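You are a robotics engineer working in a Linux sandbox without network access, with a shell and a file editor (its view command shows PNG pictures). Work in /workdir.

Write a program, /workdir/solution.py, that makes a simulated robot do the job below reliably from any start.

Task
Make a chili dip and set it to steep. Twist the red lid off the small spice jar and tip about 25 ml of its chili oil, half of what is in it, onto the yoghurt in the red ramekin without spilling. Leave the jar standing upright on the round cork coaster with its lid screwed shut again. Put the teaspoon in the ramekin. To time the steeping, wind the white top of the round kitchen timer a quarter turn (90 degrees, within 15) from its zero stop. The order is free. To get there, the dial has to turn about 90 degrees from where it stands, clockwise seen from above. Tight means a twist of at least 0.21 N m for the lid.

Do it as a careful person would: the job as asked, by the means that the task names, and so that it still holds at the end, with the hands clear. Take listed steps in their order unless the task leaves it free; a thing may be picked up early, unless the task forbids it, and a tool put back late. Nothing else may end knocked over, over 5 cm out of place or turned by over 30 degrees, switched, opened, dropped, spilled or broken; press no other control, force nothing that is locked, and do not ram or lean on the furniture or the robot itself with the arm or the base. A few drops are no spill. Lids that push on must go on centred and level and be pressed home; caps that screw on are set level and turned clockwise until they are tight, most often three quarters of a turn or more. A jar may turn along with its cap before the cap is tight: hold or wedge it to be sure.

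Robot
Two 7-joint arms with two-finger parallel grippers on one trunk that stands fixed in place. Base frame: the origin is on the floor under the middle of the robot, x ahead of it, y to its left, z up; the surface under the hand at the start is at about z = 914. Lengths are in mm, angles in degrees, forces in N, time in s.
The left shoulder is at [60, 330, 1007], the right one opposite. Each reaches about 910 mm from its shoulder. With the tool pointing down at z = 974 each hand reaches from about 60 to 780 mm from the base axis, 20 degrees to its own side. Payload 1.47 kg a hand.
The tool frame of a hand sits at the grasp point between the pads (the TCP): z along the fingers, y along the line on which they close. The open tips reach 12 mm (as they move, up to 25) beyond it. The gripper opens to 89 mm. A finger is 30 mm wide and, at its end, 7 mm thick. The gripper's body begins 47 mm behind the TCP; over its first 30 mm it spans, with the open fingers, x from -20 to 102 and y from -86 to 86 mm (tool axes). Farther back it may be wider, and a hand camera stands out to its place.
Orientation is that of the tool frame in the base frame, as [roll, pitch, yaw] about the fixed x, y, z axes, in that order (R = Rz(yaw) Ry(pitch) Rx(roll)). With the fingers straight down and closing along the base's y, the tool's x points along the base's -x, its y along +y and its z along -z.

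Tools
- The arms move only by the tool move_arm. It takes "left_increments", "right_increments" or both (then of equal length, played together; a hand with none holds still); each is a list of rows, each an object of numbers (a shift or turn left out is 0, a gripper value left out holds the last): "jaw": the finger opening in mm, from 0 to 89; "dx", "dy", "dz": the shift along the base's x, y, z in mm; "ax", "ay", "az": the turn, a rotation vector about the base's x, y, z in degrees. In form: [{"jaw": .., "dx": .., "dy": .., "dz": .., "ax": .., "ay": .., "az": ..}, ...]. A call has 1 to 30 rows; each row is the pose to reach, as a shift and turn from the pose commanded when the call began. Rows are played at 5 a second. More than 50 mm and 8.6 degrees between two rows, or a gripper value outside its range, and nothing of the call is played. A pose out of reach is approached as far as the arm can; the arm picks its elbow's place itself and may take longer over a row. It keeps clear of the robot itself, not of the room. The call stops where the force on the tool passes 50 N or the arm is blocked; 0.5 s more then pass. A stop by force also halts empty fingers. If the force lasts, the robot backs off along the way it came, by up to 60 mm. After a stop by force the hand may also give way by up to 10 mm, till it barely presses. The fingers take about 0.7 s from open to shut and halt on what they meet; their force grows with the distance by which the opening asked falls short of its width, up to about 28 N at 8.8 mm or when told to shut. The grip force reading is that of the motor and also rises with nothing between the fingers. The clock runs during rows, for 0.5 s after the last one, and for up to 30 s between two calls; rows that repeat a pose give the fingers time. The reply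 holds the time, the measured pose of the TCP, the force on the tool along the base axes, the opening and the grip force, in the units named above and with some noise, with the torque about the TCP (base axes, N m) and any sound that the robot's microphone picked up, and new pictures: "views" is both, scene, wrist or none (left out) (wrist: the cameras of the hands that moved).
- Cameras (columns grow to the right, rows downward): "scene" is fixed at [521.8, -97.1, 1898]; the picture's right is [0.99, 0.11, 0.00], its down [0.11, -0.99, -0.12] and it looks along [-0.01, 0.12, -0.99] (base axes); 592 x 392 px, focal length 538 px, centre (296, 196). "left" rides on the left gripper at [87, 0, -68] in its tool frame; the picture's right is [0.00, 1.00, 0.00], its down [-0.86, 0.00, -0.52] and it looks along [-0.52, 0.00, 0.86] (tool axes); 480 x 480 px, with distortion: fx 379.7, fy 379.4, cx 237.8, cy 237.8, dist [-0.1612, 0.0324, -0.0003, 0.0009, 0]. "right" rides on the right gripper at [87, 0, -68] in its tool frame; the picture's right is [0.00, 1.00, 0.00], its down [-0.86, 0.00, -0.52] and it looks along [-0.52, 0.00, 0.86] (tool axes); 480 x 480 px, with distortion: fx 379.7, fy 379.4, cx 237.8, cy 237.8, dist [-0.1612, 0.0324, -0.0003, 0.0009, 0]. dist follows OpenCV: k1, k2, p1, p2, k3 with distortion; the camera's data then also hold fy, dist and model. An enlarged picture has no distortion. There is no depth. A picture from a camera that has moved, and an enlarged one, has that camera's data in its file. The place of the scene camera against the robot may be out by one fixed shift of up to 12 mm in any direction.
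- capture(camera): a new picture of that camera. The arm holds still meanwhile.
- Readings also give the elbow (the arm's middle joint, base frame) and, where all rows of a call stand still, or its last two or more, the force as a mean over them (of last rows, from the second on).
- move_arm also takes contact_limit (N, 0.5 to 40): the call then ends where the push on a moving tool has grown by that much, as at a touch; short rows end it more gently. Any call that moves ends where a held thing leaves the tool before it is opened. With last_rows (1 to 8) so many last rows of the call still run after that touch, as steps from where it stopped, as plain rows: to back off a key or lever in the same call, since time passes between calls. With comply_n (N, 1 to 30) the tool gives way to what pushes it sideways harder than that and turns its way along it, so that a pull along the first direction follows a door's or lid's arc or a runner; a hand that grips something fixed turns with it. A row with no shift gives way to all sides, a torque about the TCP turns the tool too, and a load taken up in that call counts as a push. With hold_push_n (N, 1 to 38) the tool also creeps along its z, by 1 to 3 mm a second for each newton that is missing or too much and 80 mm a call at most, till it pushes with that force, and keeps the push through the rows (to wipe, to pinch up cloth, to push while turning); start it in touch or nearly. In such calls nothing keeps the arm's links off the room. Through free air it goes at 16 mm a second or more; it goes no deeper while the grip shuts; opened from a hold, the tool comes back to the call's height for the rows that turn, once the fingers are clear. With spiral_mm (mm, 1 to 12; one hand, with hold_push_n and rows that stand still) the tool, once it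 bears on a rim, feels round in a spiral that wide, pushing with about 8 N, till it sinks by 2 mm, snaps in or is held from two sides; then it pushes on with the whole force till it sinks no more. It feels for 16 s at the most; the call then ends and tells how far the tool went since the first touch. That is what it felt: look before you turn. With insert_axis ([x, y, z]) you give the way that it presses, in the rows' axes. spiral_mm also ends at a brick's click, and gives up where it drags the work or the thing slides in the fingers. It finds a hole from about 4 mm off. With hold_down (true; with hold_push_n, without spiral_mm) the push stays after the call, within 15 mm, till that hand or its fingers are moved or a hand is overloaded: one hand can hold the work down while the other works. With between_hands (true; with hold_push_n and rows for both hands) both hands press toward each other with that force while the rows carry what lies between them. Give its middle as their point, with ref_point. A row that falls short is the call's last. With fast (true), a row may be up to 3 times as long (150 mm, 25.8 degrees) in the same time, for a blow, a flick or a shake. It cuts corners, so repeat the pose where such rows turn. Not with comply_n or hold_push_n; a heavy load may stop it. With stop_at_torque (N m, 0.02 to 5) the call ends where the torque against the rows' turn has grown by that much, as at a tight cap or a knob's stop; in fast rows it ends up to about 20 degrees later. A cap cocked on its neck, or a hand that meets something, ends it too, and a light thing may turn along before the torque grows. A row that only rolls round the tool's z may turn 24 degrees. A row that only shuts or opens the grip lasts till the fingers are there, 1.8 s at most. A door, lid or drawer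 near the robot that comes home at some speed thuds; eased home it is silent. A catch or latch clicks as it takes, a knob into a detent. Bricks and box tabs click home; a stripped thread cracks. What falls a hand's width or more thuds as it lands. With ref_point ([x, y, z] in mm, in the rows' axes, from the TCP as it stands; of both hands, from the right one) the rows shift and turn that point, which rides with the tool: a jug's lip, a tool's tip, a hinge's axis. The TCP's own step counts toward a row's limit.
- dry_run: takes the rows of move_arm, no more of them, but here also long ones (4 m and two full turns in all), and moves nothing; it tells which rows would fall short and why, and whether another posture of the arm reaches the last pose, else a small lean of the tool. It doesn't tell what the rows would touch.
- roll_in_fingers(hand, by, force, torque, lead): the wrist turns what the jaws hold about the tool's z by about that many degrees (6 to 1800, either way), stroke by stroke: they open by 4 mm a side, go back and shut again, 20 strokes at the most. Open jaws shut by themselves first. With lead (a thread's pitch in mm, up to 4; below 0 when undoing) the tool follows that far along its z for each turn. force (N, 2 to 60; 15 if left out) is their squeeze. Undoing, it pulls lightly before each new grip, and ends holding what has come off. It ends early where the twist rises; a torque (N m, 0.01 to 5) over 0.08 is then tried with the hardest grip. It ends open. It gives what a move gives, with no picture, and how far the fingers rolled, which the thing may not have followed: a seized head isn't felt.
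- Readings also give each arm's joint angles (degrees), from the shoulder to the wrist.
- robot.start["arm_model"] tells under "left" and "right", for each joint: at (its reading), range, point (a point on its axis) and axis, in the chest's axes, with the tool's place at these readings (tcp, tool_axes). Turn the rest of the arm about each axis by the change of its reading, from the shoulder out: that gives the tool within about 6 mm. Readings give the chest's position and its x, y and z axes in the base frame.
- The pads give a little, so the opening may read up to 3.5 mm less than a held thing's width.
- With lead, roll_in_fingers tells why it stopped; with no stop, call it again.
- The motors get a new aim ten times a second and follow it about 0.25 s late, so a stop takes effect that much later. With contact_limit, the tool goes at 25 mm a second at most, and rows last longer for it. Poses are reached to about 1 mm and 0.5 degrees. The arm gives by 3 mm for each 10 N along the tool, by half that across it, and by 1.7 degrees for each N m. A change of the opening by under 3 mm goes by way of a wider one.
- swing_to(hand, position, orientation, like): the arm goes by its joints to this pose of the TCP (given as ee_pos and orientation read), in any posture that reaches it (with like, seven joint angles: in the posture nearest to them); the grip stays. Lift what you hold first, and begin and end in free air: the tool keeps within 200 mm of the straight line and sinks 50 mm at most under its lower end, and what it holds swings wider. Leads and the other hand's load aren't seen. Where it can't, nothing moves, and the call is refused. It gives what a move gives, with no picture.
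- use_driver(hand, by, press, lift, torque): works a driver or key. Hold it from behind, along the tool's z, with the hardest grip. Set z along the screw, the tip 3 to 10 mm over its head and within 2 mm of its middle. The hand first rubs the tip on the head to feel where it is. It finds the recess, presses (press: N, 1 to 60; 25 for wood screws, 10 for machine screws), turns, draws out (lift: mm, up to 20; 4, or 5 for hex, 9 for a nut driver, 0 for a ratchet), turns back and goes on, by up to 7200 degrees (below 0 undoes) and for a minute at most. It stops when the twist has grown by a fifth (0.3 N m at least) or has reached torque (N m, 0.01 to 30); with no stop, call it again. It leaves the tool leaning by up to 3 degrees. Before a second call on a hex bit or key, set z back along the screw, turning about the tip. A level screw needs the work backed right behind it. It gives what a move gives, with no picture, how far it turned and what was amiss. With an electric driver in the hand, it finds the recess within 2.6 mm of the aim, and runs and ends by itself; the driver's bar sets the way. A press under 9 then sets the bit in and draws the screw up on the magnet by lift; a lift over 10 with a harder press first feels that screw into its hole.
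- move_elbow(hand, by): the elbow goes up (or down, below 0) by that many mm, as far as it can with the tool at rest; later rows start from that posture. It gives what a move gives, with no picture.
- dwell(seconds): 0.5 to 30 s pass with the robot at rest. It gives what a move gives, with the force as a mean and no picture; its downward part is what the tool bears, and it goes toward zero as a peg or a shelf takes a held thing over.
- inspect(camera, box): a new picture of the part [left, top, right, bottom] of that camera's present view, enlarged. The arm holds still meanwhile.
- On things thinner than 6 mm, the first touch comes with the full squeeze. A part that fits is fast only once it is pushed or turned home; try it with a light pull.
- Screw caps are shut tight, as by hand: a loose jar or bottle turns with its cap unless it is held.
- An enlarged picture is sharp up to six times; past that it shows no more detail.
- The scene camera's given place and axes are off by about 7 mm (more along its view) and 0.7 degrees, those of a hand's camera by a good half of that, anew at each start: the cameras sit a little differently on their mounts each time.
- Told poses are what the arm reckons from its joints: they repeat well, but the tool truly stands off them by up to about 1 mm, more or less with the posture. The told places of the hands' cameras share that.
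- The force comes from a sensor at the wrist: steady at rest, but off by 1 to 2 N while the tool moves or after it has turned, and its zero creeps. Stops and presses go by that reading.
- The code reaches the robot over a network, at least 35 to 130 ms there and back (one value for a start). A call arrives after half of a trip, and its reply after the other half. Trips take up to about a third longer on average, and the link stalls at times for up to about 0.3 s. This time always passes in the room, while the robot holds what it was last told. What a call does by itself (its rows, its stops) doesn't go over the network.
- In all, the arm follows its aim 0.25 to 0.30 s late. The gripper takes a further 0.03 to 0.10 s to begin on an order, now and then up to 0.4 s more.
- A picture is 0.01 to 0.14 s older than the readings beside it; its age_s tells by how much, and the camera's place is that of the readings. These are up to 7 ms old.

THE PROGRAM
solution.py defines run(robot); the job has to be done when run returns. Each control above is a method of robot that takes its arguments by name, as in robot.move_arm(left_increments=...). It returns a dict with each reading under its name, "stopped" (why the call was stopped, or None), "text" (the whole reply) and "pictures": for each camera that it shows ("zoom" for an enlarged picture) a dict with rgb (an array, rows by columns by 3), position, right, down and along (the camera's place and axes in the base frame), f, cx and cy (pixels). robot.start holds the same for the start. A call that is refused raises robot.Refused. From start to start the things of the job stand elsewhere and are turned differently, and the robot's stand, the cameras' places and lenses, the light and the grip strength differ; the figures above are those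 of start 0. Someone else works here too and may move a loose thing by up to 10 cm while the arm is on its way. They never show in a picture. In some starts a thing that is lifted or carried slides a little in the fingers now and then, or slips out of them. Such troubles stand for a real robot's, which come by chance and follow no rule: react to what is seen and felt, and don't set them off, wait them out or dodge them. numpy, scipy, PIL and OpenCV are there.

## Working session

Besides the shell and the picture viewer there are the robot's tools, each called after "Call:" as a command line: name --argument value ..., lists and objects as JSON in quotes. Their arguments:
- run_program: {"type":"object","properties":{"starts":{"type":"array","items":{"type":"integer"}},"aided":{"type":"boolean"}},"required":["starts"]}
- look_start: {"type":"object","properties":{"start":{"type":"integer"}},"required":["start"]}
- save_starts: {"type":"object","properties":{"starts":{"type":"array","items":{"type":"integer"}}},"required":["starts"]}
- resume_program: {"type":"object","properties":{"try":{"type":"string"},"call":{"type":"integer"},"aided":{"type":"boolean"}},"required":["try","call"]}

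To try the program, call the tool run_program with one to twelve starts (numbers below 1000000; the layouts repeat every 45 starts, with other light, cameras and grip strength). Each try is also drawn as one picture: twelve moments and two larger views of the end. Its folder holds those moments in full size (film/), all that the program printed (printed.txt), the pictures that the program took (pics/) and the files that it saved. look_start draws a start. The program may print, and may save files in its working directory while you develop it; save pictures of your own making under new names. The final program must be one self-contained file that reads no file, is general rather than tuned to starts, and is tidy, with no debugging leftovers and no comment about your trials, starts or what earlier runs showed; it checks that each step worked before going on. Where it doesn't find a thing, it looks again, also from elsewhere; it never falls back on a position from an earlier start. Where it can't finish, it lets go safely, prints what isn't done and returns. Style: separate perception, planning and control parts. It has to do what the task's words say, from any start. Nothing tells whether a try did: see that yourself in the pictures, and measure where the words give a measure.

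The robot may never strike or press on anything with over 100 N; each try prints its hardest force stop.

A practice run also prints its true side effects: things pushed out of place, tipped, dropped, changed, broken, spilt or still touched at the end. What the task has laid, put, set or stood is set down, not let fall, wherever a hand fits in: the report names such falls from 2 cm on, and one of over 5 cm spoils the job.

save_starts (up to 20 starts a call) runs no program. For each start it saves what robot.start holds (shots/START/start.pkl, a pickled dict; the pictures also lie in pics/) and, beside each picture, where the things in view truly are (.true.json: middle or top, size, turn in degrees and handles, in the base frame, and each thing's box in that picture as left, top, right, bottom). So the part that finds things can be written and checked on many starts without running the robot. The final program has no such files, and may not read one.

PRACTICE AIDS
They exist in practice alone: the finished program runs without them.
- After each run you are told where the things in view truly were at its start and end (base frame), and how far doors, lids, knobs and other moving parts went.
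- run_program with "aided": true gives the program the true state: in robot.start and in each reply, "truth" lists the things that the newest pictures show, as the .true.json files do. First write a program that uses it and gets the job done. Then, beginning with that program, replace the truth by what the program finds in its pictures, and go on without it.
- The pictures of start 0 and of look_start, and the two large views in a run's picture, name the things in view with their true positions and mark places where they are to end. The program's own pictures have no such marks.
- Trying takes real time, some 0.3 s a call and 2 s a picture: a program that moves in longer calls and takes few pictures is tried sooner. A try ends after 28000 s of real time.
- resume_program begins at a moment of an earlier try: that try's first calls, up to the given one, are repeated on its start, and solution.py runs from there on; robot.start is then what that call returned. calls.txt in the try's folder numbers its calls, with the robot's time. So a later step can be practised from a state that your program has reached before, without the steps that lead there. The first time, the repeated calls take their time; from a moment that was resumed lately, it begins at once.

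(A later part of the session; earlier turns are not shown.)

```bash
cd /workdir && sed -n 250,660p src/p6_task.py
```

```text
    def foot(self):
        """The foot of the jar at the station, corrected by what the lid hand has felt."""
        return self.jar_arm.pose.to_base(self.jar_arm.load.pose.p) + self.felt_offset

    # ---------------------------------------------------------------- to and from the station

    def present(self):
        """Bring the jar to the station from wherever it is."""
        for arm in self.rig.arms.values():
            if arm.holds("lying jar"):
                self.lay_handily(arm)
        if not self.jar_arm.load:
            if not self.lid_on:
                raise Trouble("the open jar is no longer in the hand")
            self.felt_offset = np.zeros(3)
            if self.lid_arm.load or self.counter.search(JAR, LYING_JAR) is JAR:
                self.fetch_standing()
            else:
                self.fetch_lying()
        if not self.jar_arm.aim.is_near(STATION, 10.0, 5.0):
            self.jar_arm.travel(STATION_GATE)
            self.jar_arm.move(STATION, 8.0)
        self.jar_arm.check_grip(HELD_JAR, 1.0)

    def fetch_standing(self):
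        arm, counter = self.lid_arm, self.counter
        if not arm.load:
            _, grip = self.approach(JAR, lambda jar: lid_options(jar.p, counter.columns(JAR)),
                                    above(75, 28))
            self.grasp(arm, grip, "jar's lid", 2 * LID_RADIUS)
            arm.hold("jar", counter.places.pop(JAR))
        lean = -Pose(arm.aim.p, arm.load.resting).swing[1]
        arm.travel(lid_grip(STATION.carrying(JAR_IN_FINGERS).p, HANDOVER_YAW, lean))
        arm.settle()
        self.jar_arm.travel(STATION_GATE, 89.0)
        self.jar_arm.move(STATION.advanced(-70.0), 25.0)
        self.grasp(self.jar_arm, STATION, "jar", 2 * JAR_RADIUS - 1.0)
        self.jar_arm.hold("jar", STATION.carrying(JAR_IN_FINGERS), FINGERS_DOWN)
        arm.open(60.0)

    def lift_lying(self, name, **choice):
        counter = self.counter
        arm, grip = self.approach(
            LYING_JAR, lambda jar: lying_jar_options(jar, counter.columns(LYING_JAR), **choice),
            above(130, 50))
        self.grasp(arm, grip, "jar", 2 * JAR_RADIUS - 1.0)
        arm.hold(name, counter.places.pop(LYING_JAR).carrying(JAR_WHEN_LYING))
        return arm

    def fetch_lying(self):
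        """A jar that lies awkwardly for the jar hand is first laid down another way."""
        counter = self.counter
        option, = lying_jar_options(counter.places[LYING_JAR], counter.columns(LYING_JAR))
        if option.cost > 100.0 or np.linalg.norm(option.pose.swing) > 1.2:
            self.lay_handily(self.lift_lying("lying jar", hands=SIDES, flips=(0.0, 180.0)))
        self.lift_lying("jar")

    def lay_handily(self, arm):
        """Lay the jar down with its lid pointing to the right."""
        self.put_aside(arm, lambda pose: pose.carrying(arm.load.pose).R[1, 2] < -0.7)

    def hand_back(self):
        """The lid hand takes the jar from the station; by the body unless the lid is tight."""
        arm, counter = self.lid_arm, self.counter
        if arm.load:
            park(self.jar_arm)
            self.put_aside(arm)
        best = cheapest(lid_options(counter.place_of(COASTER).p + COASTER_TOP * UP,
                                    counter.columns(COASTER)))
        self.present()
        self.reach_for_lid()
        depth, width = (0.0, 2 * LID_RADIUS) if self.tight else (24.0, 2 * JAR_RADIUS - 1.0)
        arm.swing_round(lid_grip(self.foot, HANDOVER_YAW, -best.pose.swing[1]))
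        self.grasp(arm, arm.aim.shifted(-depth * UP), "jar", width)
        arm.hold("jar", Pose(self.foot, np.eye(3)))
        self.jar_arm.open(89.0)
        self.jar_arm.move(STATION.advanced(-70.0))
        self.jar_arm.move(STATION_GATE, 25.0)
        park(self.jar_arm)

    # ---------------------------------------------------------------- the lid

    def reach_for_lid(self):
        """Bring the open lid hand round the lid."""
        arm, grip = self.lid_arm, lid_grip(self.foot, HANDOVER_YAW)
        if np.linalg.norm(arm.aim.to_base(LID_IN_FINGERS) - self.foot - LID_MIDDLE * UP) < 15.0:
            arm.open(58.0)
            return
        arm.travel(grip.shifted(45 * UP), 70.0)
        if arm.feel(grip, 6.0):
            raise Trouble("the lid hand met something at the lid")

    def grip_lid_squarely(self, yaw):
        """Grip the lid from that side and give way to the force along the closing line, so
        that the wrist comes onto the lid's axis."""
        arm = self.lid_arm
        self.reach_for_lid()
        arm.swing_round(lid_grip(self.foot, yaw))
        arm.settle()
        before = arm.steady_force()
        arm.shut_on("lid", 2 * LID_RADIUS)
        for _ in range(4):
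            push = (arm.steady_force() - before) @ arm.aim.R[:, 1]
            if abs(push) < 1.0:
                break
            arm.move(arm.aim.shifted(GIVE_PER_NEWTON * push * arm.aim.R[:, 1]))
        self.felt_offset += at_height(arm.aim.p - self.foot, 0.0)

    def take_lid_off(self):
        arm = self.lid_arm
        self.grip_lid_squarely(HANDOVER_YAW)
        for _ in range(3):
            self.grip_lid_squarely(HANDOVER_YAW - 90.0)
            self.tight = False
            arm.follow(spiral(arm.aim, -THREAD_TURN, THREAD_LEAD))
            seat = arm.aim
            if not arm.feel(seat.shifted(25 * UP), 7.0, 2.5):
                arm.hold("lid", Pose(self.foot + (25.0 + LID_RISE) * UP, np.eye(3)))
                self.lid_on, self.jar_arm.load.name = False, "open jar"
                return
            arm.move(seat)
        raise Trouble("the lid did not come off")

    def seat_lid(self):
        """Lower the lid over the neck and press it home, feeling round if it bears on the rim."""
        arm, yaw = self.lid_arm, HANDOVER_YAW - 90.0 + THREAD_TURN
        arm.travel(lid_grip(self.foot + 100 * UP, yaw))
        arm.check_grip(HELD_LID, 2.0)
        seat = Pose.placing(arm.load.pose.p, self.foot + LID_RISE * UP, tool_axes(yaw))
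        arm.move(seat.shifted(25 * UP))
        arm.settle()
        arm.feel(seat, 4.0, 1.5)
        arm.play([arm.aim] * 12, hold_push_n=6.0)
        if arm.aim.p[2] > seat.p[2] + 5.0:
            arm.play([arm.aim] * 3, hold_push_n=9.0, spiral_mm=6.0)
        if arm.aim.p[2] > seat.p[2] + 7.0:
            raise Trouble("the lid did not go over the jar's neck")
        self.lid_on, self.jar_arm.load.name, arm.load = True, "jar", None

    def twist(self):
        """The torque with which the lid hand turns clockwise."""
        self.rig.wait(0.7)
        return -np.array(self.lid_arm.reading("ft_torque")) @ self.lid_arm.aim.R[:, 2]

    def tighten_lid(self):
        """Turn the lid, stroke by stroke, until it takes the full twist; returns the angle."""
        arm, turned = self.lid_arm, 0.0
        for _ in range(3):
            self.grip_lid_squarely(HANDOVER_YAW + 90.0)
            slack, winding = self.twist(), arm.winding
            stopped = arm.play(spiral(arm.aim, 145.0, THREAD_LEAD, 5.0), stop_at_torque=0.2)
            for _ in range(8 if stopped else 0):
                if self.twist() - slack > TIGHT_TWIST:
                    return turned + winding - arm.winding
                arm.follow(spiral(arm.aim, 4.0, THREAD_LEAD, 2.0))
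            turned += winding - arm.winding
        raise Trouble("the lid did not get tight")

    # ---------------------------------------------------------------- the oil

    def read_level(self):
        place = self.counter.places[RAMEKIN]
        view = self.jar_arm.look_closely(place.p + 35 * UP, 62.0)
        seen = self.counter.note(RAMEKIN, [view])
        if not seen or level_distance(seen.p, place.p) > 8.0:
            raise Trouble("the ramekin is not where it was")
        return fill_height(view, seen)

    def tip(self, yaw, tilt):
        """Tip the jar slowly to that tilt, let the oil run, and come back."""
        arm, ramekin, watching = self.jar_arm, self.counter.places[RAMEKIN], self.jar_arm.aim
        tipping = [pour_pose(ramekin, yaw, angle, arm.load.pose)
                   for angle in np.linspace(66.0, tilt, 20)]
        arm.move(tipping[0], 8.0)
        try:
            arm.follow(tipping)
            self.rig.wait(7.0)
            self.tilt = tilt
            arm.follow(tipping[::-2])
            self.rig.wait(1.0)
        finally:
            arm.move(tipping[0], 4.0)
            arm.move(watching, 8.0)

    # ---------------------------------------------------------------- the steps

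    def open(self):
        for thing in (RAMEKIN, COASTER):
            self.counter.search(thing)
        self.present()
        self.take_lid_off()

    def pour(self):
        """Tip the jar a little farther each time, until the level has risen far enough."""
        arm, counter = self.jar_arm, self.counter
        if not arm.holds("open jar"):
            raise Trouble("there is no open jar to pour from")
        self.lid_arm.travel(LID_REST)
        if arm.aim.is_near(STATION, 10.0, 5.0):
            arm.move(STATION_GATE, 8.0)
        _, pose = self.approach(
            RAMEKIN, lambda ramekin: pour_options(ramekin, arm.load, counter.columns(RAMEKIN)),
            above(0))
        if self.tilt is None:
            self.yoghurt_level = self.read_level()
            self.tip(pose.yaw, FIRST_TILT)
        while True:
            missing = OIL_WANTED - OIL_PER_MM * (self.read_level() - self.yoghurt_level)
            if missing < 2.5:
                return
            if self.tilt >= LAST_TILT:
                raise Trouble("too little oil shows in the ramekin")
            self.tip(pose.yaw, min(LAST_TILT, self.tilt + min(5.0, missing / OIL_PER_DEGREE)))

    def shut(self):
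        """Screw the lid on. One that went on badly before is first taken off again."""
        arm = self.lid_arm
        if self.tight:
            return
        self.present()
        if self.lid_on:
            self.take_lid_off()
        if not arm.holds("lid"):
            raise Trouble("the lid is no longer in the hand")
        self.seat_lid()
        arm.follow(spiral(arm.aim, 190.0, axis_point=self.foot), hold_push_n=5.0,
                   stop_at_torque=0.3)
        if self.tighten_lid() < 30.0:
            raise Trouble("the lid is tight too soon to sit level")
        self.tight = True

    def stand_on_coaster(self):
        arm, counter = self.lid_arm, self.counter
        if not arm.holds("jar"):
            self.hand_back()
        _, goal = self.approach(
            COASTER,
            lambda coaster: resting_options(arm.name, arm.load, coaster.p + COASTER_TOP * UP,
                                            counter.columns(COASTER)),
            [lambda coaster, pose: counter.clear_look(arm, coaster.p, 60.0, pose.R)] + above(25))
        self.set_down(arm, goal)
        counter.places[JAR] = Pose(counter.places[COASTER].p + COASTER_TOP * UP, np.eye(3))
        arm.open(89.0)
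        if self.lid_on and not counter.look_again(JAR, arm):
            counter.look_round(JAR, arm)
        park(arm)
        if (counter.search(JAR, LYING_JAR) is not JAR
                or level_distance(counter.places[JAR].p, counter.place_of(COASTER).p) > 22.0):
            raise Trouble("the jar does not stand on the coaster")


# ======================================================================================
# The job: the teaspoon
# ======================================================================================

class SpoonWork(Work):
    def pick_up(self):
        """Pinch the handle where it arches off the counter, with the fingertips just clear."""
        counter = self.counter
        arm, grip = self.approach(
            SPOON, lambda spoon: spoon_options(spoon, counter.columns(SPOON), self.rig.free_hands),
            above(130, 40))
        if arm.feel(grip.shifted(20 * UP), 4.0) or not arm.feel(grip.shifted(-5 * UP), 3.0, 1.0):
            raise Trouble("the fingertips did not find the counter beside the teaspoon")
        arm.move(arm.aim.shifted(0.6 * UP))
        arm.shut_on("teaspoon", 8.0, 6.0)
        arm.hold("teaspoon", counter.places.pop(SPOON))
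        return arm

    def is_in_ramekin(self, arm, yaw):
        """Whether the handle shows over the rim, and no spoon lies on the counter there."""
        for aside in (0.0, 40.0, -40.0):
            middle = self.counter.places[RAMEKIN].p + RAMEKIN_TOP * UP
            arm.travel(self.counter.clear_look(arm, middle, 100.0, tool_axes(yaw + aside)))
            view = arm.look()
            ramekin = self.counter.note_near(RAMEKIN, view) or self.counter.places[RAMEKIN]
            if self.counter.note(SPOON, [view]):
                return False
            if handle_over_rim(view, ramekin):
                return True
        return False

    def put_in_ramekin(self):
        counter = self.counter
        holders = [arm for arm in self.rig.arms.values() if arm.holds("teaspoon")]
        arm = holders[0] if holders else self.pick_up()
        _, goal = self.approach(
            RAMEKIN,
            lambda ramekin: spoon_rest_options(arm.name, arm.winding, ramekin, arm.load,
                                               counter.columns(RAMEKIN)),
            [lambda ramekin, pose: counter.clear_look(arm, ramekin.p + 40 * UP, 55.0,
                                                      tool_axes(pose.yaw))] + above(50))
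        arm.feel(goal.shifted(-5 * UP), 1.5, 2.0)
        arm.open(20.0)
        arm.move(arm.aim.advanced(-35.0), 8.0)
        arm.open(89.0)
        done = self.is_in_ramekin(arm, goal.yaw)
        park(arm)
        if not done:
            raise Trouble("the teaspoon is not in the ramekin")


# ======================================================================================
# The job: the timer
# ======================================================================================

DIAL_WANTED, DIAL_TOLERANCE, DIAL_SLACK = 93.0, 7.0, 3.0


class TimerWork(Work):
    def __init__(self, rig, counter):
        super().__init__(rig, counter)
        self.dial, self.mark_winding = 0.0, None

    def read_dial(self, arm):
        """Look round the timer for its index mark, and read the dial there."""
        for winding in sorted((45, 135, 225, 315, 90, 180, 270),
                              key=lambda winding: winding != self.mark_winding):
            middle = self.counter.place_of(TIMER).p + 35 * UP
            axes = tool_axes(yaw_for(arm.name, middle, winding), 8.0)
            pose = within_reach(arm.name, looking_at(middle, 200.0, axes, 3.0))
            if not arm.can_reach(pose):
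                continue
            arm.travel(pose, 89.0)
            view = arm.look_closely(middle, 55.0)
            timer = self.counter.note(TIMER, [view])
            mark = index_mark(view, timer) if timer else None
            if mark is not None:
                self.mark_winding = winding
                return dial_reading(view, timer, mark, self.dial)
        print("The dial could not be read; its turn is reckoned from the wrist's.")
        return self.dial

    def turn_dial(self, angle):
        """Turn the top while pressing down on it, so that the base stays where it is."""
        counter = self.counter
        arm, grip = self.approach(
            TIMER,
            lambda timer: dial_options(timer, counter.columns(TIMER), self.rig.free_hands, angle),
            above(95, 28))
        self.grasp(arm, grip, "dial", 2 * TIMER_RADIUS)
        arm.play([arm.aim] * 10, hold_push_n=12.0)
        yaw = arm.aim.yaw
        arm.play(spiral(arm.aim, angle, step=4.0), hold_push_n=12.0, stop_at_torque=0.5)
        self.dial += wrap(yaw - arm.aim.yaw)
        arm.move(arm.aim.shifted(3 * UP))
        arm.open(89.0)
        arm.rise(35.0)
        return arm

    def wind(self):
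        if abs(DIAL_WANTED - self.dial) > DIAL_TOLERANCE:
            angle = DIAL_WANTED - self.dial
            arm = self.turn_dial(angle + math.copysign(DIAL_SLACK, angle))
        else:
            arm = self.rig.arms[LID_HAND if self.counter.place_of(TIMER).p[1] > 0 else JAR_HAND]
        self.dial = self.read_dial(arm)
        park(arm)
        if abs(DIAL_WANTED - self.dial) > DIAL_TOLERANCE:
            raise Trouble(f"the dial stands at {self.dial:.0f} degrees")


# ======================================================================================
# The job as a whole
# ======================================================================================

def attempt(work, step, tries=4):
    """Try a step until it succeeds; each step goes on from wherever it broke off."""
    for count in range(tries + 1):
        try:
            if count > 0:
                work.withdraw()
            if count < tries:
                step()
                return True
        except (Trouble, work.rig.robot.Refused) as trouble:
            print(f"Trouble: {trouble}")
    return False


def run(robot):
    rig = Rig(robot)
    counter = Counter(rig)
    jar, spoon, timer = (kind(rig, counter) for kind in (JarWork, SpoonWork, TimerWork))
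    if not attempt(jar, counter.survey):
        print("Not done: anything, because the counter could not be looked over")
        return
    steps = [("opening the jar", jar, jar.open),
             ("pouring the oil", jar, jar.pour),
             ("screwing the lid on", jar, jar.shut),
             ("standing the jar on the coaster", jar, jar.stand_on_coaster),
             ("letting go of the jar and its lid", jar, jar.free_hands),
             ("putting the teaspoon in the ramekin", spoon, spoon.put_in_ramekin),
             ("letting go of the teaspoon", spoon, spoon.free_hands),
             ("winding the timer", timer, timer.wind)]
    undone = [name for name, work, step in steps if not attempt(work, step)]
    print("Not done: " + "; ".join(undone) if undone else "The chili dip is steeping.")
```

```bash
cd /workdir && cat dev/log.py dev/sm.py dev/pk.py dev/ed.py dev/hd.py dev/common.py dev/t14.py dev/e9.py; ls runs | tail -40; ls shots | head -60 | tr '\n' ' '
```

```text
# ---- development logging (not part of the final program)
import pickle as _pk, traceback as _tb, time as _tm
np.set_printoptions(precision=1, suppress=True, linewidth=250)
_EVERY = False; _L = open('log.txt', 'w'); _J = {}
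def _log(*a): print(*a, file=_L, flush=True)
def _fmt(x):
    if isinstance(x, Pose): return f"P{x.p}y{x.yaw:.0f}s{x.swing[:2]}" if x.R[2,2] < 0.7 else f"P{x.p}y{yaw_of(x.R[:,0]):.0f}z{x.R[:,2]*57.3}"
    if isinstance(x, (Thing, Arm)): return x.name
    if isinstance(x, Option): return f"opt({x.cost:.0f} {_fmt(x.pose)} w{winding_of(x.hand,x.pose):.0f} m{reach_margin(x.hand,x.pose):.0f})"
    if isinstance(x, list) and x and isinstance(x[0], (tuple, View)): return '.'
    if isinstance(x, (tuple, list)): return '(' + ','.join(_fmt(v) for v in x[:4]) + ')'
    if isinstance(x, (float, np.floating)): return f"{x:.2f}"
    if isinstance(x, (View, Work, Counter)) or callable(x): return '.'
    return str(x)[:80].replace('\n',' ')
class _Robot:
    def __init__(s, r): s.r, s.n, s.last, s.start, s.Refused = r, 0, r.start, r.start, r.Refused
    def __getattr__(s, name):
        f = getattr(s.r, name)
        def call(**kw):
            rep = f(**kw); s.n += 1
            if 'left_ee_pos' in rep: s.last = rep
            extra = [x[:160] for x in rep['text'].split('\n') if not x.startswith(('t:', 'left_', 'right_', 'chest', 'every row', 'left joints', 'right joints', 'taken', 'picture'))]
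            if name == 'move_arm':
                h = 'left' if 'left_increments' in kw else 'right'; o = {k: v for k, v in kw.items() if 'incre' not in k}
                _log(f"   {s.n} t{rep['t']:.0f} {h[0]} n{len(kw[h+'_increments'])} {o or ''} p{rep[h+'_ee_pos']} o{rep[h+'_orientation']} F{rep[h+'_ft_force']} T{rep[h+'_ft_torque']} w{rep[h+'_gripper_width']} j7 {rep[h+'_joint angles'][6]}", *extra)
            elif name == 'dry_run':
                if extra: _log(f"   {s.n} dry", *extra)
            elif name == 'dwell':
                if kw['seconds'] > 0.5: _log(f"   {s.n} dwell LF{rep['left_ft_force']} LT{rep['left_ft_torque']} RF{rep['right_ft_force']} RT{rep['right_ft_torque']}", *extra)
            else:
                _log(f"   {s.n} {name} {kw['camera']} t{s.last['t']:.0f}")
                _J.setdefault('shots', {})[s.n] = dict(name=name, camera=kw['camera'], truth=rep.get('truth') or [], last={k: v for k, v in s.last.items() if k not in ('pictures', 'text', 'truth')}, loads={a.name: a.load and (a.load.name, a.load.pose.p, a.load.pose.R) for a in _J['rig'].arms.values()})
            if name != 'dry_run':
                j = _J.get('rig'); T = rep.get('truth') or []
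                if name in ('move_arm', 'dwell'):
                    _J['tn'] = _J.get('tn', 0) + bool(T)
                    if name == 'dwell' or not _EVERY: T = []
                    elif T is not None and any(a.load for a in j.arms.values()) and len(kw[h+'_increments']) > 5: T = s.r.capture(camera='scene').get('truth') or []; _J.setdefault('shots', {})[s.n + 0.5] = None
                    else: T = []
                for t in T:
                    c = np.array(t['centre']); old = _J.setdefault('at', {}).get(t['name']); held = False
                    for arm in j.arms.values():
                        P = Pose(np.array(s.last[arm.name + '_ee_pos']), Rotation.from_euler('xyz', s.last[arm.name + '_orientation'], degrees=True).as_matrix())
                        loc = P.to_local(c)
                        if arm.load and t['name'].split()[-1] == arm.load.name.split()[-1]:
                            exp = arm.load.pose.to_base([0, 0, {'spice jar': 50, 'lid': 94, 'teaspoon': 7}[t['name']]]); et = angle_between(P.carrying(arm.load.pose).R[:, 2], UP)
                            _log(f"      {'SLID' if np.linalg.norm(loc - exp) > 2.5 or abs(t.get('tilt') - et) > 2 else 'held'} {t['name']} in {arm.name} off {loc - exp} tilt {t.get('tilt')} expected {et:.0f}"); held = True
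                        elif arm.load and t['name'] == 'lid' and arm.load.name == 'jar': held = True
                    if old is not None and not held and np.linalg.norm(old - c) > 2.5 and 'grass' not in t['name'] and t['name'] != 'dial': _log(f"      MOVED {t['name']} {old} -> {c} tilt {t.get('tilt')}")
                    if t['name'] == 'dial' and t.get('now'): _log(f"      dial {t['now']}")
                    if t['name'] == 'kitchen timer' and abs(wrap(t['yaw'] - _J.setdefault('tyaw', t['yaw']))) > 1: _log("      timer yaw", wrap(t['yaw'] - _J['tyaw']))
                    if 'grass' in t['name'] and abs(t.get('now', 0)) > 6: _log(f"      leaves {t['now']}")
                    _J['at'][t['name']] = c
            return rep
        return call
def _wrap(owner, name, loud=False):
    f = getattr(owner, name) if owner else globals()[name]
    static = owner and isinstance(owner.__dict__[name], staticmethod)
    def g(*a, **k):
        head = f"{name}({', '.join(_fmt(x) for x in a if _fmt(x) != '.')})"
        if loud: _log('>', head)
        try: r = f(*a, **k)
        except Exception as e:
            if e is not _J.get('err'): _log('!', name, repr(e))
            _J['err'] = e; raise
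        if r is not None or not loud: _log('<', name if loud or name in _QUIET else head, '=', _fmt(r))
        return r
    if owner: setattr(owner, name, staticmethod(g) if static else g)
    else: globals()[name] = g
_QUIET = ('choose', 'twist', 'read_level')
for _c in (Work, JarWork, SpoonWork, TimerWork):
    for _n, _f in list(_c.__dict__.items()):
        if not _n.startswith('_') and (callable(_f) or isinstance(_f, staticmethod)): _wrap(_c, _n, _n not in _QUIET)
for _n in ('note', 'note_near', 'clear_look'): _wrap(Counter, _n)
for _n in ('look_round', 'tour'): _wrap(Counter, _n, True)
for _n in ('handle_over_rim', 'index_mark', 'dial_reading', 'calibrate_mounts'): _wrap(None, _n)
_rh = refit_held
def refit_held(thing, view, tool, held):
    r = _rh(thing, view, tool, held); _log('< refit_held', thing.name, held.p, '->', r and r.p); return r
_ri = Rig.__init__
def _ri2(s, r): _ri(s, r); _J['rig'] = s
Rig.__init__ = _ri2
_ci = Counter.__init__
def _ci2(s, r): _ci(s, r); _J['counter'] = s
Counter.__init__ = _ci2
_run = run
def run(robot):
    r = _Robot(robot); t0 = _tm.process_time()
    try: _run(r)
    except Exception:
        _log(_tb.format_exc()); print('CRASH', _tb.format_exc().split(chr(10))[-2][:150])
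    _pk.dump(dict(shots=_J.get('shots'), optics={a.name: (a.mount, a.tint) for a in _J['rig'].arms.values()}, clutter=_J['counter'].clutter), open('dev.pkl', 'wb'))
    print('sim time', r.last['t'], 'calls', r.n, 'cpu', round(_tm.process_time() - t0))
import sys,glob,re
for d in sorted(glob.glob(f'/workdir/runs/{sys.argv[1]}*'),key=lambda d:int(d.split('start')[1])):
    L=open(d+'/log.txt').read().split('\n'); print('==',d.split('/')[-1]); last=None; lv=[]; step=''
    for l in L:
        if l.startswith('> ') and not l.startswith(('> shut_on','> grasp','> grip_lid','> approach')): step=l[2:].split('(')[0]
        if 'read_level =' in l or 'tip_jar(' in l: lv.append(l.split()[-1].rstrip(')'))
        if 'twist =' in l: tw=l.split()[-1]
        if l.startswith('> stand_jar'): print('   levels',*lv,'twist',tw)
        key=None
        if 'SLID' in l:
            v=[float(x) for x in re.findall(r'-?\d+\.?\d*',l)]; key=l.split('off')[0]
            if last and last[0]==key and max(abs(a-b) for a,b in zip(v[:3],last[1][:3]))<2 and abs(v[3]-v[4]-last[1][3]+last[1][4])<3: continue
            last=(key,v)
        elif 'MOVED' in l:
            if 'lid' in l.split('[')[0] or step in ('stand_jar_on_coaster','put_spoon_in') and re.search(r'(spice jar|teaspoon) \[.* (99\d|1\d\d\d)\.\] ->',l): continue
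        elif l.startswith('!'):
            if last==l.split(' ',2)[2]: continue
            last=l.split(' ',2)[2]
        elif ' dry ' in l or 'leaves' in l or 'timer yaw' in l and abs(float(l.split()[-1]))>8: pass
        elif 'dial_reading' in l: l='dial read '+l.split()[-1]
        elif 'stopped in' in l and 'force on the tool changed' not in l and 'torque grew' not in l: l=l[:22]+l[l.index('stopped in'):]
        else: continue
        print('  ',step[:12],l.strip()[:170])
# show pictures by my call number: pk.py run:n run:n ...
import sys
from hd import *
from sh import show
def fileof(run,n):
    run='/workdir/runs/'+run; D=pickle.load(open(run+'/dev.pkl','rb'))
    files=sorted(f for f in glob.glob(run+'/pics/*.png') if not os.path.basename(f).startswith('000'))
    return files[sorted(D['shots']).index(n)]
if __name__=='__main__':
    a=sys.argv[1:]; cols=int(a[0]); sc=float(a[1])
    show([fileof(x.split(':')[0],int(n)) for x in a[2:] for n in x.split(':')[1].split(',')],cols,scale=sc)
def sub(path,old,new,count=1):
    path='/workdir/'+path; s=open(path).read(); assert old in s,(path,old); open(path,'w').write(s.replace(old,new) if count==0 else s.replace(old,new,count))
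def between(path,start,end,new):
    path='/workdir/'+path; s=open(path).read(); a=s.index(start); b=s.index(end,a+1) if end else len(s); open(path,'w').write(s[:a]+new+s[b:])
# in-hand data: (run, n, view, truth dict, last readings)
from common import *
import re
def shots(run,G):
    D=pickle.load(open(run+'/dev.pkl','rb'))
    files=sorted(f for f in glob.glob(run+'/pics/*.png') if not os.path.basename(f).startswith('000'))
    out=[]
    for f,(n,s) in zip(files,sorted(D['shots'].items())):
        if s is None: continue
        m,t=D['optics'][s['camera']]
        v=G['View'](lp(f),s['camera'],m,t); v.file=f
        out.append((n,v,{t['name']:t for t in s['truth']},s['last'],s))
    return out
def pose_of(G,last,h):
    from scipy.spatial.transform import Rotation
    return G['Pose'](np.array(last[h+'_ee_pos']),Rotation.from_euler('xyz',last[h+'_orientation'],degrees=True).as_matrix())
import pickle, json, glob, os, numpy as np, cv2
def starts(): return sorted(int(os.path.basename(p)) for p in glob.glob('/workdir/shots/*') if os.path.exists(p+'/start.pkl'))
def load(s): return pickle.load(open(f'/workdir/shots/{s}/start.pkl','rb'))
def truth(s):
    T={}
    for c in ['scene','left','right']:
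        for t in json.load(open(f'/workdir/shots/{s}/pics/000_{c}.true.json'))['things']:
            T.setdefault(t['name'],t)
    return T
def sheet(ims,cols,path):
    h=max(i.shape[0] for i in ims); w=max(i.shape[1] for i in ims)
    rows=(len(ims)+cols-1)//cols
    o=np.zeros((rows*h,cols*w,3),np.uint8)
    for k,i in enumerate(ims):
        if i.ndim==2: i=np.dstack([i]*3)
        o[k//cols*h:k//cols*h+i.shape[0],k%cols*w:k%cols*w+i.shape[1]]=i
    cv2.imwrite(path,o[:,:,::-1])
def lab(im,t):
    im=np.ascontiguousarray(im).copy(); cv2.putText(im,str(t),(4,18),0,0.6,(0,0,0),3);cv2.putText(im,str(t),(4,18),0,0.6,(255,255,0),1); return im
def lp(path):
    path=path.replace('.png','')
    p=json.load(open(path+'.json'))
    for k in ['position','right','down','along','dist']:
        if k in p: p[k]=np.array(p[k],float)
    p['rgb']=np.ascontiguousarray(cv2.imread(path+'.png')[:,:,::-1]); return p
def src(*names):
    g={}
    for n in names:
        for f in sorted(glob.glob(f'/workdir/src/{n}*.py')): exec(compile(open(f).read(),f,'exec'),g)
    return g
def runviews(run,G,mounts=None):
    V=[]
    for f in sorted(glob.glob(run+'/pics/*.png')):
        cam=f.split('_')[-1][:-4]
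        v=G['View'](lp(f),cam,None if mounts is None else mounts.get(cam)); v.file=f; V.append(v)
    return V
from common import *
from hd import *
np.set_printoptions(precision=0,suppress=True,linewidth=200)
D=pickle.load(open('/workdir/runs/019_start3/dev.pkl','rb'))
L={}
for n,s in sorted(D['shots'].items()):
    if s and n<210:
        for t in s['truth']:
            if 'grass' in t['name']: L[tuple(t['pivot'])+tuple(t['axis'])]=t
            if 'vase' in t['name']: V=t
print(globals().get("V"))
for k,t in sorted(L.items(),key=lambda kt:np.arctan2(kt[1]['centre'][1]-410,-(kt[1]['centre'][0]-730))):
    d=np.array(t['centre'])-t['pivot']; print(t['centre'],t['pivot'],'bearing %.0f len %.0f elev %.0f'%(np.degrees(np.arctan2(d[1],d[0])),np.linalg.norm(d),np.degrees(np.arctan2(d[2],np.hypot(d[0],d[1])))),t.get('size'))
c=D['clutter']; print('tall',len(c[c[:,3]>1060]),c[c[:,3]>1060].min(0),c[c[:,3]>1060].max(0))
rows=[]
for s in starts():
    if s>44: continue
    T=truth(s); A=[t for c in ['scene','left','right'] for t in json.load(open(f'/workdir/shots/{s}/pics/000_{c}.true.json'))['things']]
    ref=[t for t in A if 'grass' in t['name'] and 'axis' in t and abs(t['axis'][0]-0.31)<0.02 and abs(t['axis'][1]+0.95)<0.02]
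    if 'succulent' in T: v=np.array(T['succulent']['centre'][:2])+[130,730]
    elif ref: v=np.array(ref[0]['pivot'][:2])+[27,7]
    else: print(s,'?'); continue
    d={k:round(float(np.linalg.norm(np.array(T[k]['centre'][:2])-v))) for k in ('kitchen timer','spice jar','coaster','ramekin','teaspoon') if k in T}
    near={k[-5:]:(x,round(float(np.degrees(np.arctan2(*(np.array(T[k]['centre'][:2])-v)[::-1]))))) for k,x in d.items() if x<345}
    if near: print(s,v,near)

def run(robot):
    rig = Rig(robot); arm = rig.arms['left']; T = np.array([518., 309, 914])
    def rep(tag):
        r = robot.capture(camera='scene'); t = (r.get('truth') or [])
        lv = [(tuple(np.round(x['pivot'][:2]).astype(int).tolist()), x['now']) for x in t if 'grass' in x['name'] and abs(x.get('now', 0)) > 2.5]
        print(tag, 'F', np.round(arm.steady_force() - F0, 1), lv, [(x['name'][:5], x['centre'], x.get('tilt')) for x in t if 'vase' in x['name']], [x['centre'][:2] for x in t if 'timer' in x['name']])
    for yaw, lean, h in ((-155, -72, 50), (25, 30, 55), (25, 0, 61)):
        g = Pose(T + h * UP, tool_axes(yaw, lean))
        print('reach', arm.can_reach(g.advanced(-140)), winding_of('left', g))
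        try:
            arm.travel(g.advanced(-140), 76.0); F0 = arm.steady_force(); rep(f'lean {lean} 140')
            for d in (100, 70, 40, 20, 0):
                arm.feel(g.advanced(-d), 4.0); rep(f'  d {d}')
            for a in (-16, -32, -48, 0, 16, 32, 48, 0):
                arm.move(Pose(g.p, turn([0, 0, a]) @ g.R), 8.0)
                if a: rep(f'  a {a}')
            arm.move(g.advanced(-140))
        except Trouble as e:
            print(e); arm.move(arm.aim.advanced(-50))
        park(arm)
007_start0
008_start0
009_start0
010_start0
011_start0
012_start0
013_start39
013_start43
013_start9
014_start0
015_start0
016_start0
017_start1
017_start20
017_start25
017_start39
017_start4
017_start43
017_start8
017_start9
018_start1
018_start10
018_start11
018_start12
018_start13
018_start14
018_start20
018_start3
018_start43
018_start5
018_start6
018_start7
019_start10
019_start13
019_start20
019_start3
019_start43
019_start6
020_start3
021_start3
0 1 10 11 12 13 133 14 15 16 17 178 18 19 20 21 22 23 24 25 26 27 28 29 3 30 31 32 33 34 35 36 37 38 39 4 40 41 42 43 44 45 46 48 49 5 50 51 52 53 54 55 56 57 58 59 6 60 61 62 
```

```bash
cd /workdir && grep -n "seat_lid" -A22 runs/019_start43/log.txt | cut -c1-330 | head -90; echo; grep -n "> seat_lid" -A14 runs/019_start10/log.txt | cut -c1-300
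```

```text
175:> seat_lid()
176-   115 t235 l n16  p[506.0, 39.7, 1261.3] o[170.7, 7.5, 96.4] F[-0.2, -0.2, -0.6] T[0.01, -0.03, 0.01] w38.8 j7 120.4
177-   117 capture left t236
178-      SLID spice jar in right off [ 2.8  0.1 -3. ] tilt 0 expected 0
179-      SLID lid in left off [-0.7  0.   7.9] tilt 12 expected 12
180-< refit_held lid [  0.2  -0.  108.9] -> [ -3.7  -0.  120.2]
181-   118 t238 l n5  p[505.8, 44.2, 1199.7] o[-179.9, -0.1, 97.1] F[-0.3, -0.4, -0.2] T[0.06, -0.03, 0.01] w38.8 j7 118.5
182-   120 t243 l n17 {'contact_limit': 4.0} p[506.2, 43.4, 1178.9] o[-180.0, 0.2, 97.0] F[-0.1, 0.0, 0.8] T[-0.03, 0.02, 0.0] w38.8 j7 117.7 stopped in row 17 (left hand): the force on the tool changed by as much as was asked; the commanded pose now lies on the row's line, as far along as the tool go
183-   121 t246 l n12 {'hold_push_n': 6.0} p[505.3, 44.1, 1177.1] o[179.9, 0.5, 97.0] F[0.7, -0.8, 6.3] T[-0.09, 0.07, 0.01] w38.8 j7 117.8
184-   122 t250 l n16 {'hold_push_n': 5.0, 'stop_at_torque': 0.3} p[505.0, 36.3, 1177.7] o[-179.6, -1.2, -93.0] F[-1.6, -0.1, 5.0] T[0.04, 0.09, 0.03] w38.8 j7 -63.9
185-> tighten_lid()
186-> grip_lid_squarely(172.00)
187-> reach_for_lid()
188-   123 t252 l n4  p[507.3, 40.3, 1198.6] o[-178.3, -0.8, -98.0] F[0.0, -0.1, -0.2] T[0.02, 0.0, 0.0] w69.5 j7 -69.2
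189-   124 t255 l n9 {'contact_limit': 6.0} p[507.4, 39.7, 1154.4] o[179.7, 0.1, -98.0] F[0.1, 0.1, 0.1] T[0.0, 0.02, 0.01] w69.5 j7 -68.7
190-   125 t258 l n15  p[507.7, 40.0, 1155.8] o[179.7, 0.2, -7.9] F[-1.7, 0.3, 0.1] T[0.0, -0.23, -0.01] w69.5 j7 18.9
191-   127 t260 l n1  p[506.2, 39.0, 1158.5] o[-179.8, 0.1, -7.9] F[-1.3, -0.1, 0.0] T[0.06, -0.18, -0.01] w69.5 j7 19.1
192-   129 dwell LF[-1.1, 0.0, -0.1] LT[0.04, -0.16, -0.02] RF[0.0, -0.4, -1.9] RT[0.05, -0.1, 0.01]
193-   130 t268 l n3  p[504.9, 37.2, 1161.8] o[179.2, -0.2, -8.1] F[-1.4, -4.2, 3.4] T[-0.28, -0.03, 0.16] w42.0 j7 19.1
194-   131 dwell LF[-1.4, -3.9, 3.6] LT[-0.34, -0.07, 0.16] RF[0.2, 3.8, -5.4] RT[0.26, -0.18, -0.22]
195-   132 t270 l n1  p[505.0, 36.7, 1161.6] o[179.2, -0.2, -8.1] F[-0.9, -2.9, 3.3] T[-0.29, -0.09, 0.14] w42.0 j7 19.2
196-   133 dwell LF[-1.1, -3.3, 3.9] LT[-0.31, -0.04, 0.15] RF[0.0, 2.8, -5.7] RT[0.27, -0.16, -0.15]
197-   134 t272 l n1  p[505.2, 36.1, 1161.7] o[179.3, -0.2, -8.1] F[-0.6, -2.2, 4.5] T[-0.34, -0.05, 0.12] w42.0 j7 19.2
--
271:> seat_lid()
272-   190 t357 l n7  p[504.0, 40.0, 1256.2] o[171.8, 7.0, 96.7] F[-0.3, -0.1, -0.2] T[0.0, -0.04, 0.01] w38.8 j7 112.5
273-   192 capture left t358
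274-      SLID spice jar in right off [ 0.2  0.5 -2.6] tilt 1 expected 1
275-      SLID lid in left off [ 0.2  0.1 -2.8] tilt 10 expected 11
276-< refit_held lid [  0.2  -0.  109. ] -> [ -3.3  -0.  110.4]
277-   193 t360 l n5  p[503.4, 42.7, 1185.5] o[-179.8, 0.1, 97.1] F[-0.7, -0.3, 0.0] T[0.03, -0.09, 0.01] w38.8 j7 110.3
278-   195 t365 l n17 {'contact_limit': 4.0} p[503.5, 42.8, 1166.9] o[-179.8, 0.1, 97.1] F[0.0, -0.1, 1.0] T[0.0, -0.02, 0.01] w38.8 j7 109.3 stopped in row 16 (left hand): the force on the tool changed by as much as was asked; the commanded pose now lies on the row's line, as far along as the tool go
279-   196 t368 l n12 {'hold_push_n': 6.0} p[503.2, 43.2, 1165.2] o[-179.8, 0.3, 97.1] F[0.5, -1.3, 5.9] T[0.01, 0.09, 0.02] w38.8 j7 109.2
280-   197 t372 l n16 {'hold_push_n': 5.0, 'stop_at_torque': 0.3} p[503.6, 35.5, 1165.8] o[179.9, -0.6, -92.7] F[-1.3, -1.5, 4.7] T[0.06, 0.02, 0.03] w38.8 j7 -67.1
281-> tighten_lid()
282-> grip_lid_squarely(172.00)
283-> reach_for_lid()
284-   198 t373 l n2  p[503.9, 36.2, 1163.6] o[179.9, -0.5, -92.7] F[0.0, 0.0, -0.2] T[0.01, 0.01, 0.0] w57.6 j7 -67.1 heard: thud
285-   199 t377 l n15  p[504.2, 39.4, 1151.9] o[180.0, -0.3, -8.2] F[-1.3, -0.1, -0.4] T[0.06, -0.17, -0.01] w57.6 j7 14.7
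286-   201 t379 l n1  p[503.8, 39.7, 1154.0] o[-179.9, 0.2, -7.7] F[-1.1, -0.3, -0.2] T[0.09, -0.13, -0.01] w57.6 j7 14.9
287-   203 dwell LF[-1.2, 0.2, -0.4] LT[0.02, -0.17, 0.0] RF[-0.4, 0.3, -1.9] RT[0.04, -0.1, -0.08]
288-   204 t383 l n3  p[503.7, 39.5, 1154.1] o[-179.9, 0.2, -7.8] F[-1.5, -0.4, -0.3] T[0.04, -0.21, -0.07] w33.2 j7 14.9
289-   205 t384 l n2  p[503.7, 39.5, 1154.1] o[-179.9, 0.2, -7.8] F[-1.4, 0.1, -0.1] T[0.02, -0.19, -0.01] w57.6 j7 14.9
290-! grip_lid_squarely Trouble('the left hand missed the lid')
291-> withdraw()
292-   206 t386 l n2  p[503.7, 39.5, 1154.1] o[-179.9, 0.2, -7.8] F[-1.5, 0.0, 0.0] T[0.04, -0.2, -0.01] w72.8 j7 14.9
293-   207 t388 l n7  p[503.1, 39.2, 1223.7] o[177.5, -4.7, -7.7] F[-1.3, 0.0, -0.4] T[0.03, -0.18, 0.0] w72.8 j7 15.4

158:> seat_lid()
159-   115 t238 l n17  p[505.8, 39.7, 1269.3] o[169.5, 8.9, 95.9] F[-0.2, 0.3, 0.2] T[-0.04, -0.02, 0.0] w39.2 j7 124.9
160-   117 capture left t240
161-      held spice jar in right off [-0.4 -0.2 -0.4] tilt 1 expected 0
162-      held lid in left off [ 0.3  0.4 -1.9] tilt 14 expected 14
163-< refit_held lid [ -0.    0.  109.2] -> [ -2.4   0.  111. ]
164-   118 t241 l n5  p[506.3, 42.5, 1199.1] o[-179.9, -0.1, 97.0] F[0.1, 0.5, 0.0] T[-0.07, 0.02, 0.0] w39.2 j7 122.2
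165-   120 t246 l n17 {'contact_limit': 4.0} p[505.8, 42.1, 1182.3] o[-179.8, 0.0, 97.0] F[0.1, 0.0, 1.1] T[-0.03, 0.04, 0.01] w39.2 j7 122.5 stopped in row 15 (left hand): the force on the tool changed by as much as was asked; the commanded pose now lies on the row's line, as far along as the tool 
166-   121 t249 l n12 {'hold_push_n': 6.0} p[505.4, 42.2, 1179.5] o[-179.8, 0.2, 96.9] F[-1.4, 0.1, 6.4] T[-0.04, 0.16, -0.01] w39.2 j7 122.6
167-   122 t264 l n3 {'hold_push_n': 9.0, 'spiral_mm': 6.0} p[503.0, 39.9, 1167.7] o[-180.0, 0.0, 95.4] F[1.3, 0.3, 2.4] T[0.01, 0.08, -0.01] w39.2 j7 122.1 the left tool went since the first touch: [-2.1, -2.3, -12.1] stopped in row 3 (left hand): it sank and bears again, or is held from two sides;
168-   123 t268 l n16 {'hold_push_n': 5.0, 'stop_at_torque': 0.3} p[506.4, 38.1, 1161.8] o[179.8, 0.1, -95.0] F[-5.3, 0.2, 5.0] T[-0.05, 0.31, 0.03] w39.2 j7 -63.5
169-> tighten_lid()
170-> grip_lid_squarely(172.00)
171-> reach_for_lid()
172-   124 t269 l n2  p[508.6, 39.7, 1159.8] o[-180.0, 0.1, -94.6] F[0.1, 0.0, 0.1] T[-0.01, 0.01, -0.01] w58.0 j7 -63.4
```

```bash
cd /workdir && grep -n "not where it was" -B14 runs/019_start43/log.txt | cut -c1-260 | head -50; python3 dev/t14.py 2>/dev/null || (cd dev && python3 t14.py)
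```

```text
114-   83 t170 r n12  p[352.5, -26.4, 988.2] o[179.8, 23.9, -179.3] F[0.2, -0.2, -2.1] T[0.05, -0.03, 0.01] w41.1 j7 -115.4
115-   84 t175 r n20  p[353.6, -25.9, 993.3] o[179.9, 9.0, -179.0] F[0.3, 0.1, -1.9] T[-0.01, 0.01, 0.0] w41.1 j7 -129.0
116-   85 dwell LF[-0.6, 0.2, 0.0] LT[-0.02, -0.08, 0.0] RF[0.2, 0.0, -1.8] RT[0.0, 0.01, -0.01]
117-   86 t185 r n10  p[351.6, -25.9, 989.5] o[179.8, 23.3, -179.2] F[0.2, -0.2, -1.7] T[0.03, 0.0, -0.01] w41.1 j7 -116.1
118-   87 dwell LF[-0.6, -0.1, -0.3] LT[0.03, -0.07, 0.0] RF[0.1, 0.2, -2.0] RT[-0.02, -0.04, -0.02]
119-   88 t188 r n1  p[351.9, -25.7, 988.9] o[-180.0, 23.9, -179.1] F[0.2, -0.1, -1.7] T[0.03, -0.01, -0.01] w41.1 j7 -115.4
120-   89 t191 r n12  p[404.7, -25.7, 1060.5] o[-179.8, 35.1, -179.0] F[0.2, 0.0, -1.8] T[0.03, -0.03, -0.02] w41.1 j7 -114.3
121-   91 capture right t192
122-      SLID spice jar in right off [7.3 0.6 0.1] tilt 55 expected 55
123-      SLID lid in left off [-0.9  0.2  7. ] tilt 0 expected 0
124-   92 inspect right t192
125-      SLID spice jar in right off [7.3 0.6 0.1] tilt 55 expected 55
126-      SLID lid in left off [-0.9  0.2  7. ] tilt 0 expected 0
127-< note(ramekin) = None
128:! read_level Trouble('the ramekin is not where it was')
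None
[790.0, 388.0, 1125.0] [733.0, 403.0, 1067.0] bearing -15 len 83 elev 45 None
[734.0, 339.0, 1118.0] [727.0, 395.0, 1067.0] bearing -83 len 76 elev 42 None
[730.0, 333.0, 1124.0] [718.0, 392.0, 1067.0] bearing -79 len 83 elev 43 None
[644.0, 327.0, 1073.0] [709.0, 395.0, 1067.0] bearing -134 len 94 elev 4 None
[596.0, 358.0, 1092.0] [703.0, 403.0, 1067.0] bearing -157 len 119 elev 12 None
[621.0, 431.0, 1154.0] [703.0, 413.0, 1067.0] bearing 168 len 121 elev 46 None
[668.0, 490.0, 1105.0] [709.0, 421.0, 1067.0] bearing 121 len 89 elev 25 None
[721.0, 471.0, 1179.0] [718.0, 424.0, 1067.0] bearing 86 len 121 elev 67 None
tall 278 [ 560. -480.   12. 1064.] [ 800.  480.   12. 1088.]
1 [730. 410.] {'aster': (266, -105)}
3 [730. 410.] {'timer': (235, -155), 'aster': (303, -97)}
5 [730. 410.] {'aster': (226, -111)}
6 [730. 410.] {'e jar': (269, -126)}
7 [780. 460.] {'aster': (262, -113)}
8 [780. 410.] {'aster': (323, -110)}
9 ?
10 [730. 410.] {'aster': (301, -144)}
11 [780. 410.] {'timer': (281, -169)}
12 [730. 410.] {'aster': (246, -116)}
14 [730. 360.] {'aster': (313, -120)}
15 [730. 460.] {'aster': (315, -133)}
16 [730. 360.] {'aster': (205, -98)}
17 [730. 360.] {'aster': (263, -106)}
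18 [730. 460.] {'timer': (234, -159)}
19 [780. 410.] {'spoon': (331, -118)}
20 [780. 410.] {'aster': (291, -89)}
21 [730. 410.] {'aster': (309, -116)}
22 [730. 460.] {'timer': (307, -136)}
23 [730. 410.] {'aster': (262, -113)}
24 [730. 360.] {'e jar': (237, -108)}
26 [730. 460.] {'aster': (245, -125)}
27 [730. 410.] {'timer': (272, -129)}
28 [730. 410.] {'timer': (323, -141)}
30 [730. 360.] {'timer': (288, -160), 'e jar': (243, -127)}
31 [730. 360.] {'aster': (250, -116)}
32 [730. 410.] {'timer': (255, -151), 'e jar': (330, -128), 'aster': (229, -114)}
33 [780. 410.] {'aster': (283, -133)}
34 [730. 460.] {'timer': (338, -156), 'aster': (294, -115)}
36 [780. 460.] {'aster': (273, -128)}
37 [730. 410.] {'timer': (234, -153), 'aster': (304, -112)}
38 [730. 360.] {'aster': (204, -89)}
39 [780. 410.] {'timer': (220, -114)}
40 [780. 360.] {'aster': (317, -113)}
42 [730. 460.] {'timer': (342, -151)}
43 [730. 460.] {'timer': (341, -155), 'aster': (312, -97)}
44 ?
```

```bash
cd /workdir && ls runs | head -70 | tr '\n' ' '; echo; cat dev/t13.py dev/t12.py dev/t15.py dev/sh.py; ls runs/003_start3 2>/dev/null; ls /workdir; ls dev/*.pkl 2>/dev/null; nproc
```

```text
004_start43 006_start0 007_start0 008_start0 009_start0 010_start0 011_start0 012_start0 013_start39 013_start43 013_start9 014_start0 015_start0 016_start0 017_start1 017_start20 017_start25 017_start39 017_start4 017_start43 017_start8 017_start9 018_start1 018_start10 018_start11 018_start12 018_start13 018_start14 018_start20 018_start3 018_start43 018_start5 018_start6 018_start7 019_start10 019_start13 019_start20 019_start3 019_start43 019_start6 020_start3 021_start3 
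from common import *
G=src('p0','p1','p2','p3','p4'); globals().update({k:v for k,v in G.items() if not k.startswith('__')})
seen=set()
for s in starts():
    T=truth(s)
    if 'spice jar' in T and 'lid' in T and T['spice jar']['tilt']>45:
        c=np.array(T['spice jar']['centre']); d=unit(at_height(np.array(T['lid']['centre'])-c,0))
        jar=Pose(at_height(c-50*d,914),turn([0,0,yaw_of(d)]))
        o,=lying_jar_options(jar,np.zeros((0,4)))
        print(s,s%45,c,round(yaw_of(d)),'cost',round(o.cost),'swing',o.pose.swing.round(1),'w',round(winding_of('right',o.pose)),'m',round(reach_margin('right',o.pose)))
import sys,pickle,time; sys.path.insert(0,'/workdir')
from solution import *
print(CAMERA.R.T)
print(looking_at(np.array([500,0,950.]),170,tool_axes(0,35),22).p)
s=Pose(np.array([500,0,1100.]),tool_axes(30)); print(spiral(s,190,4,axis_point=np.array([503,0,1000.]))[-1], spiral(s,-24,4)[0].yaw)
for lean in (0,-16,-40):
    g=lid_grip(np.array([600,100,914.]),50,lean); L=Load('jar',g.seeing(Pose(np.array([600,100,914.]),np.eye(3))),g.R)
    o=cheapest(resting_options('left',L,np.array([600,0,920.]),np.zeros((0,4)))); print(o.cost,o.pose.p,o.pose.yaw,o.pose.swing,o.pose.carrying(L.pose).p)
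    t=time.time(); p=clear_look('left',np.array([600,0,914.]),60,o.pose.R,39,L,np.zeros((0,4))); print('  look',p.p,p.swing,share_in_sight(p,np.array([600,0,914.])+around((30,60),[0],range(0,360,30)),parts_in_sight(39,L)),time.time()-t)
from hd import *
import sys
G=src('p0','p1','p2','p3','p4'); globals().update({k:v for k,v in G.items() if not k.startswith('__')})
import matplotlib; 
import sys,glob,cv2
from common import *
def show(files,cols=3,out='/workdir/view/a.png',scale=1):
    ims=[]
    for f in files:
        im=cv2.imread(f)[:,:,::-1]
        if scale!=1: im=cv2.resize(im,None,fx=scale,fy=scale,interpolation=cv2.INTER_AREA)
        ims.append(lab(im,'/'.join(f.split('/')[-1:]).replace('.png','')))
    sheet(ims,cols,out)
if __name__=='__main__':
    show(sys.argv[3:],int(sys.argv[1]),scale=float(sys.argv[2]))
dev
log.txt
pics
runs
shots
solution.py
src
src_old018
start0
view
2
```

```bash
cd /workdir && ls runs | wc -l; ls runs | sort -V | tr '\n' ' ' | cut -c1-1500; echo; ls runs/004_start43 runs/004_start43/pics; ls pics | head; df -h /workdir | tail -1; ls /tmp/*.pkl view 2>/dev/null | head -30; cat dev/t11.py
```

```text
42
004_start43 006_start0 007_start0 008_start0 009_start0 010_start0 011_start0 012_start0 013_start9 013_start39 013_start43 014_start0 015_start0 016_start0 017_start1 017_start4 017_start8 017_start9 017_start20 017_start25 017_start39 017_start43 018_start1 018_start3 018_start5 018_start6 018_start7 018_start10 018_start11 018_start12 018_start13 018_start14 018_start20 018_start43 019_start3 019_start6 019_start10 019_start13 019_start20 019_start43 020_start3 021_start3 

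runs/004_start43:
pics

runs/004_start43/pics:
000_left.json
000_left.png
000_right.json
000_right.png
000_scene.json
000_scene.png
/dev/vda        252G  2.6G   79G   4% /
view:
a.png
b.png
scenes0.png
scenes1.png
scenes2.png
scenes3.png
from t9 import *
np.set_printoptions(precision=1,suppress=True)
data=[]
for run in sorted(glob.glob('/workdir/runs/018*')):
  for n,v,T,last,s in shots(run,G):
    L=s['loads'][v.camera]
    if not L or s['name']!='capture': continue
    P=pose_of(G,last,v.camera)
    if v.camera=='right' and 'jar' in L[0] and abs(P.R[2,2])<0.1:
        s['loads'][v.camera]=None; blockers(v,s); data.append((v,P,Pose(L[1],L[2]),P.to_local(np.array(T['spice jar']['centre']))))
for R in (21.5,21.2,21.0):
  for c in (3,4,5,6):
   for re in [(12.,6,3,1.5),(12.,6,3,1.5,0.8)]:
    rings=[(c-c*math.cos(a),R-c+c*math.sin(a)) for a in np.radians([0,22,45,67,90])]+[(72,R)]
    th=Thing('jar',True,(),'oil',ring_outline(rings),re); E=[]
    for v,P,h,tr in data:
        pose,ag=fit_outline(th,[v],lambda x:P.carrying(h.shifted(x)),np.array([8.,1,8])); E.append(np.r_[P.to_local(pose.to_base([0,0,50]))-tr,ag*100])
    E=np.array(E); print(R,c,len(re),E.mean(0),E.std(0),np.abs(E[:,:3]).max(0),'diff',np.abs(E[::2]-E[1::2])[:,:3].max(0),E[:,3].min().round())
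```

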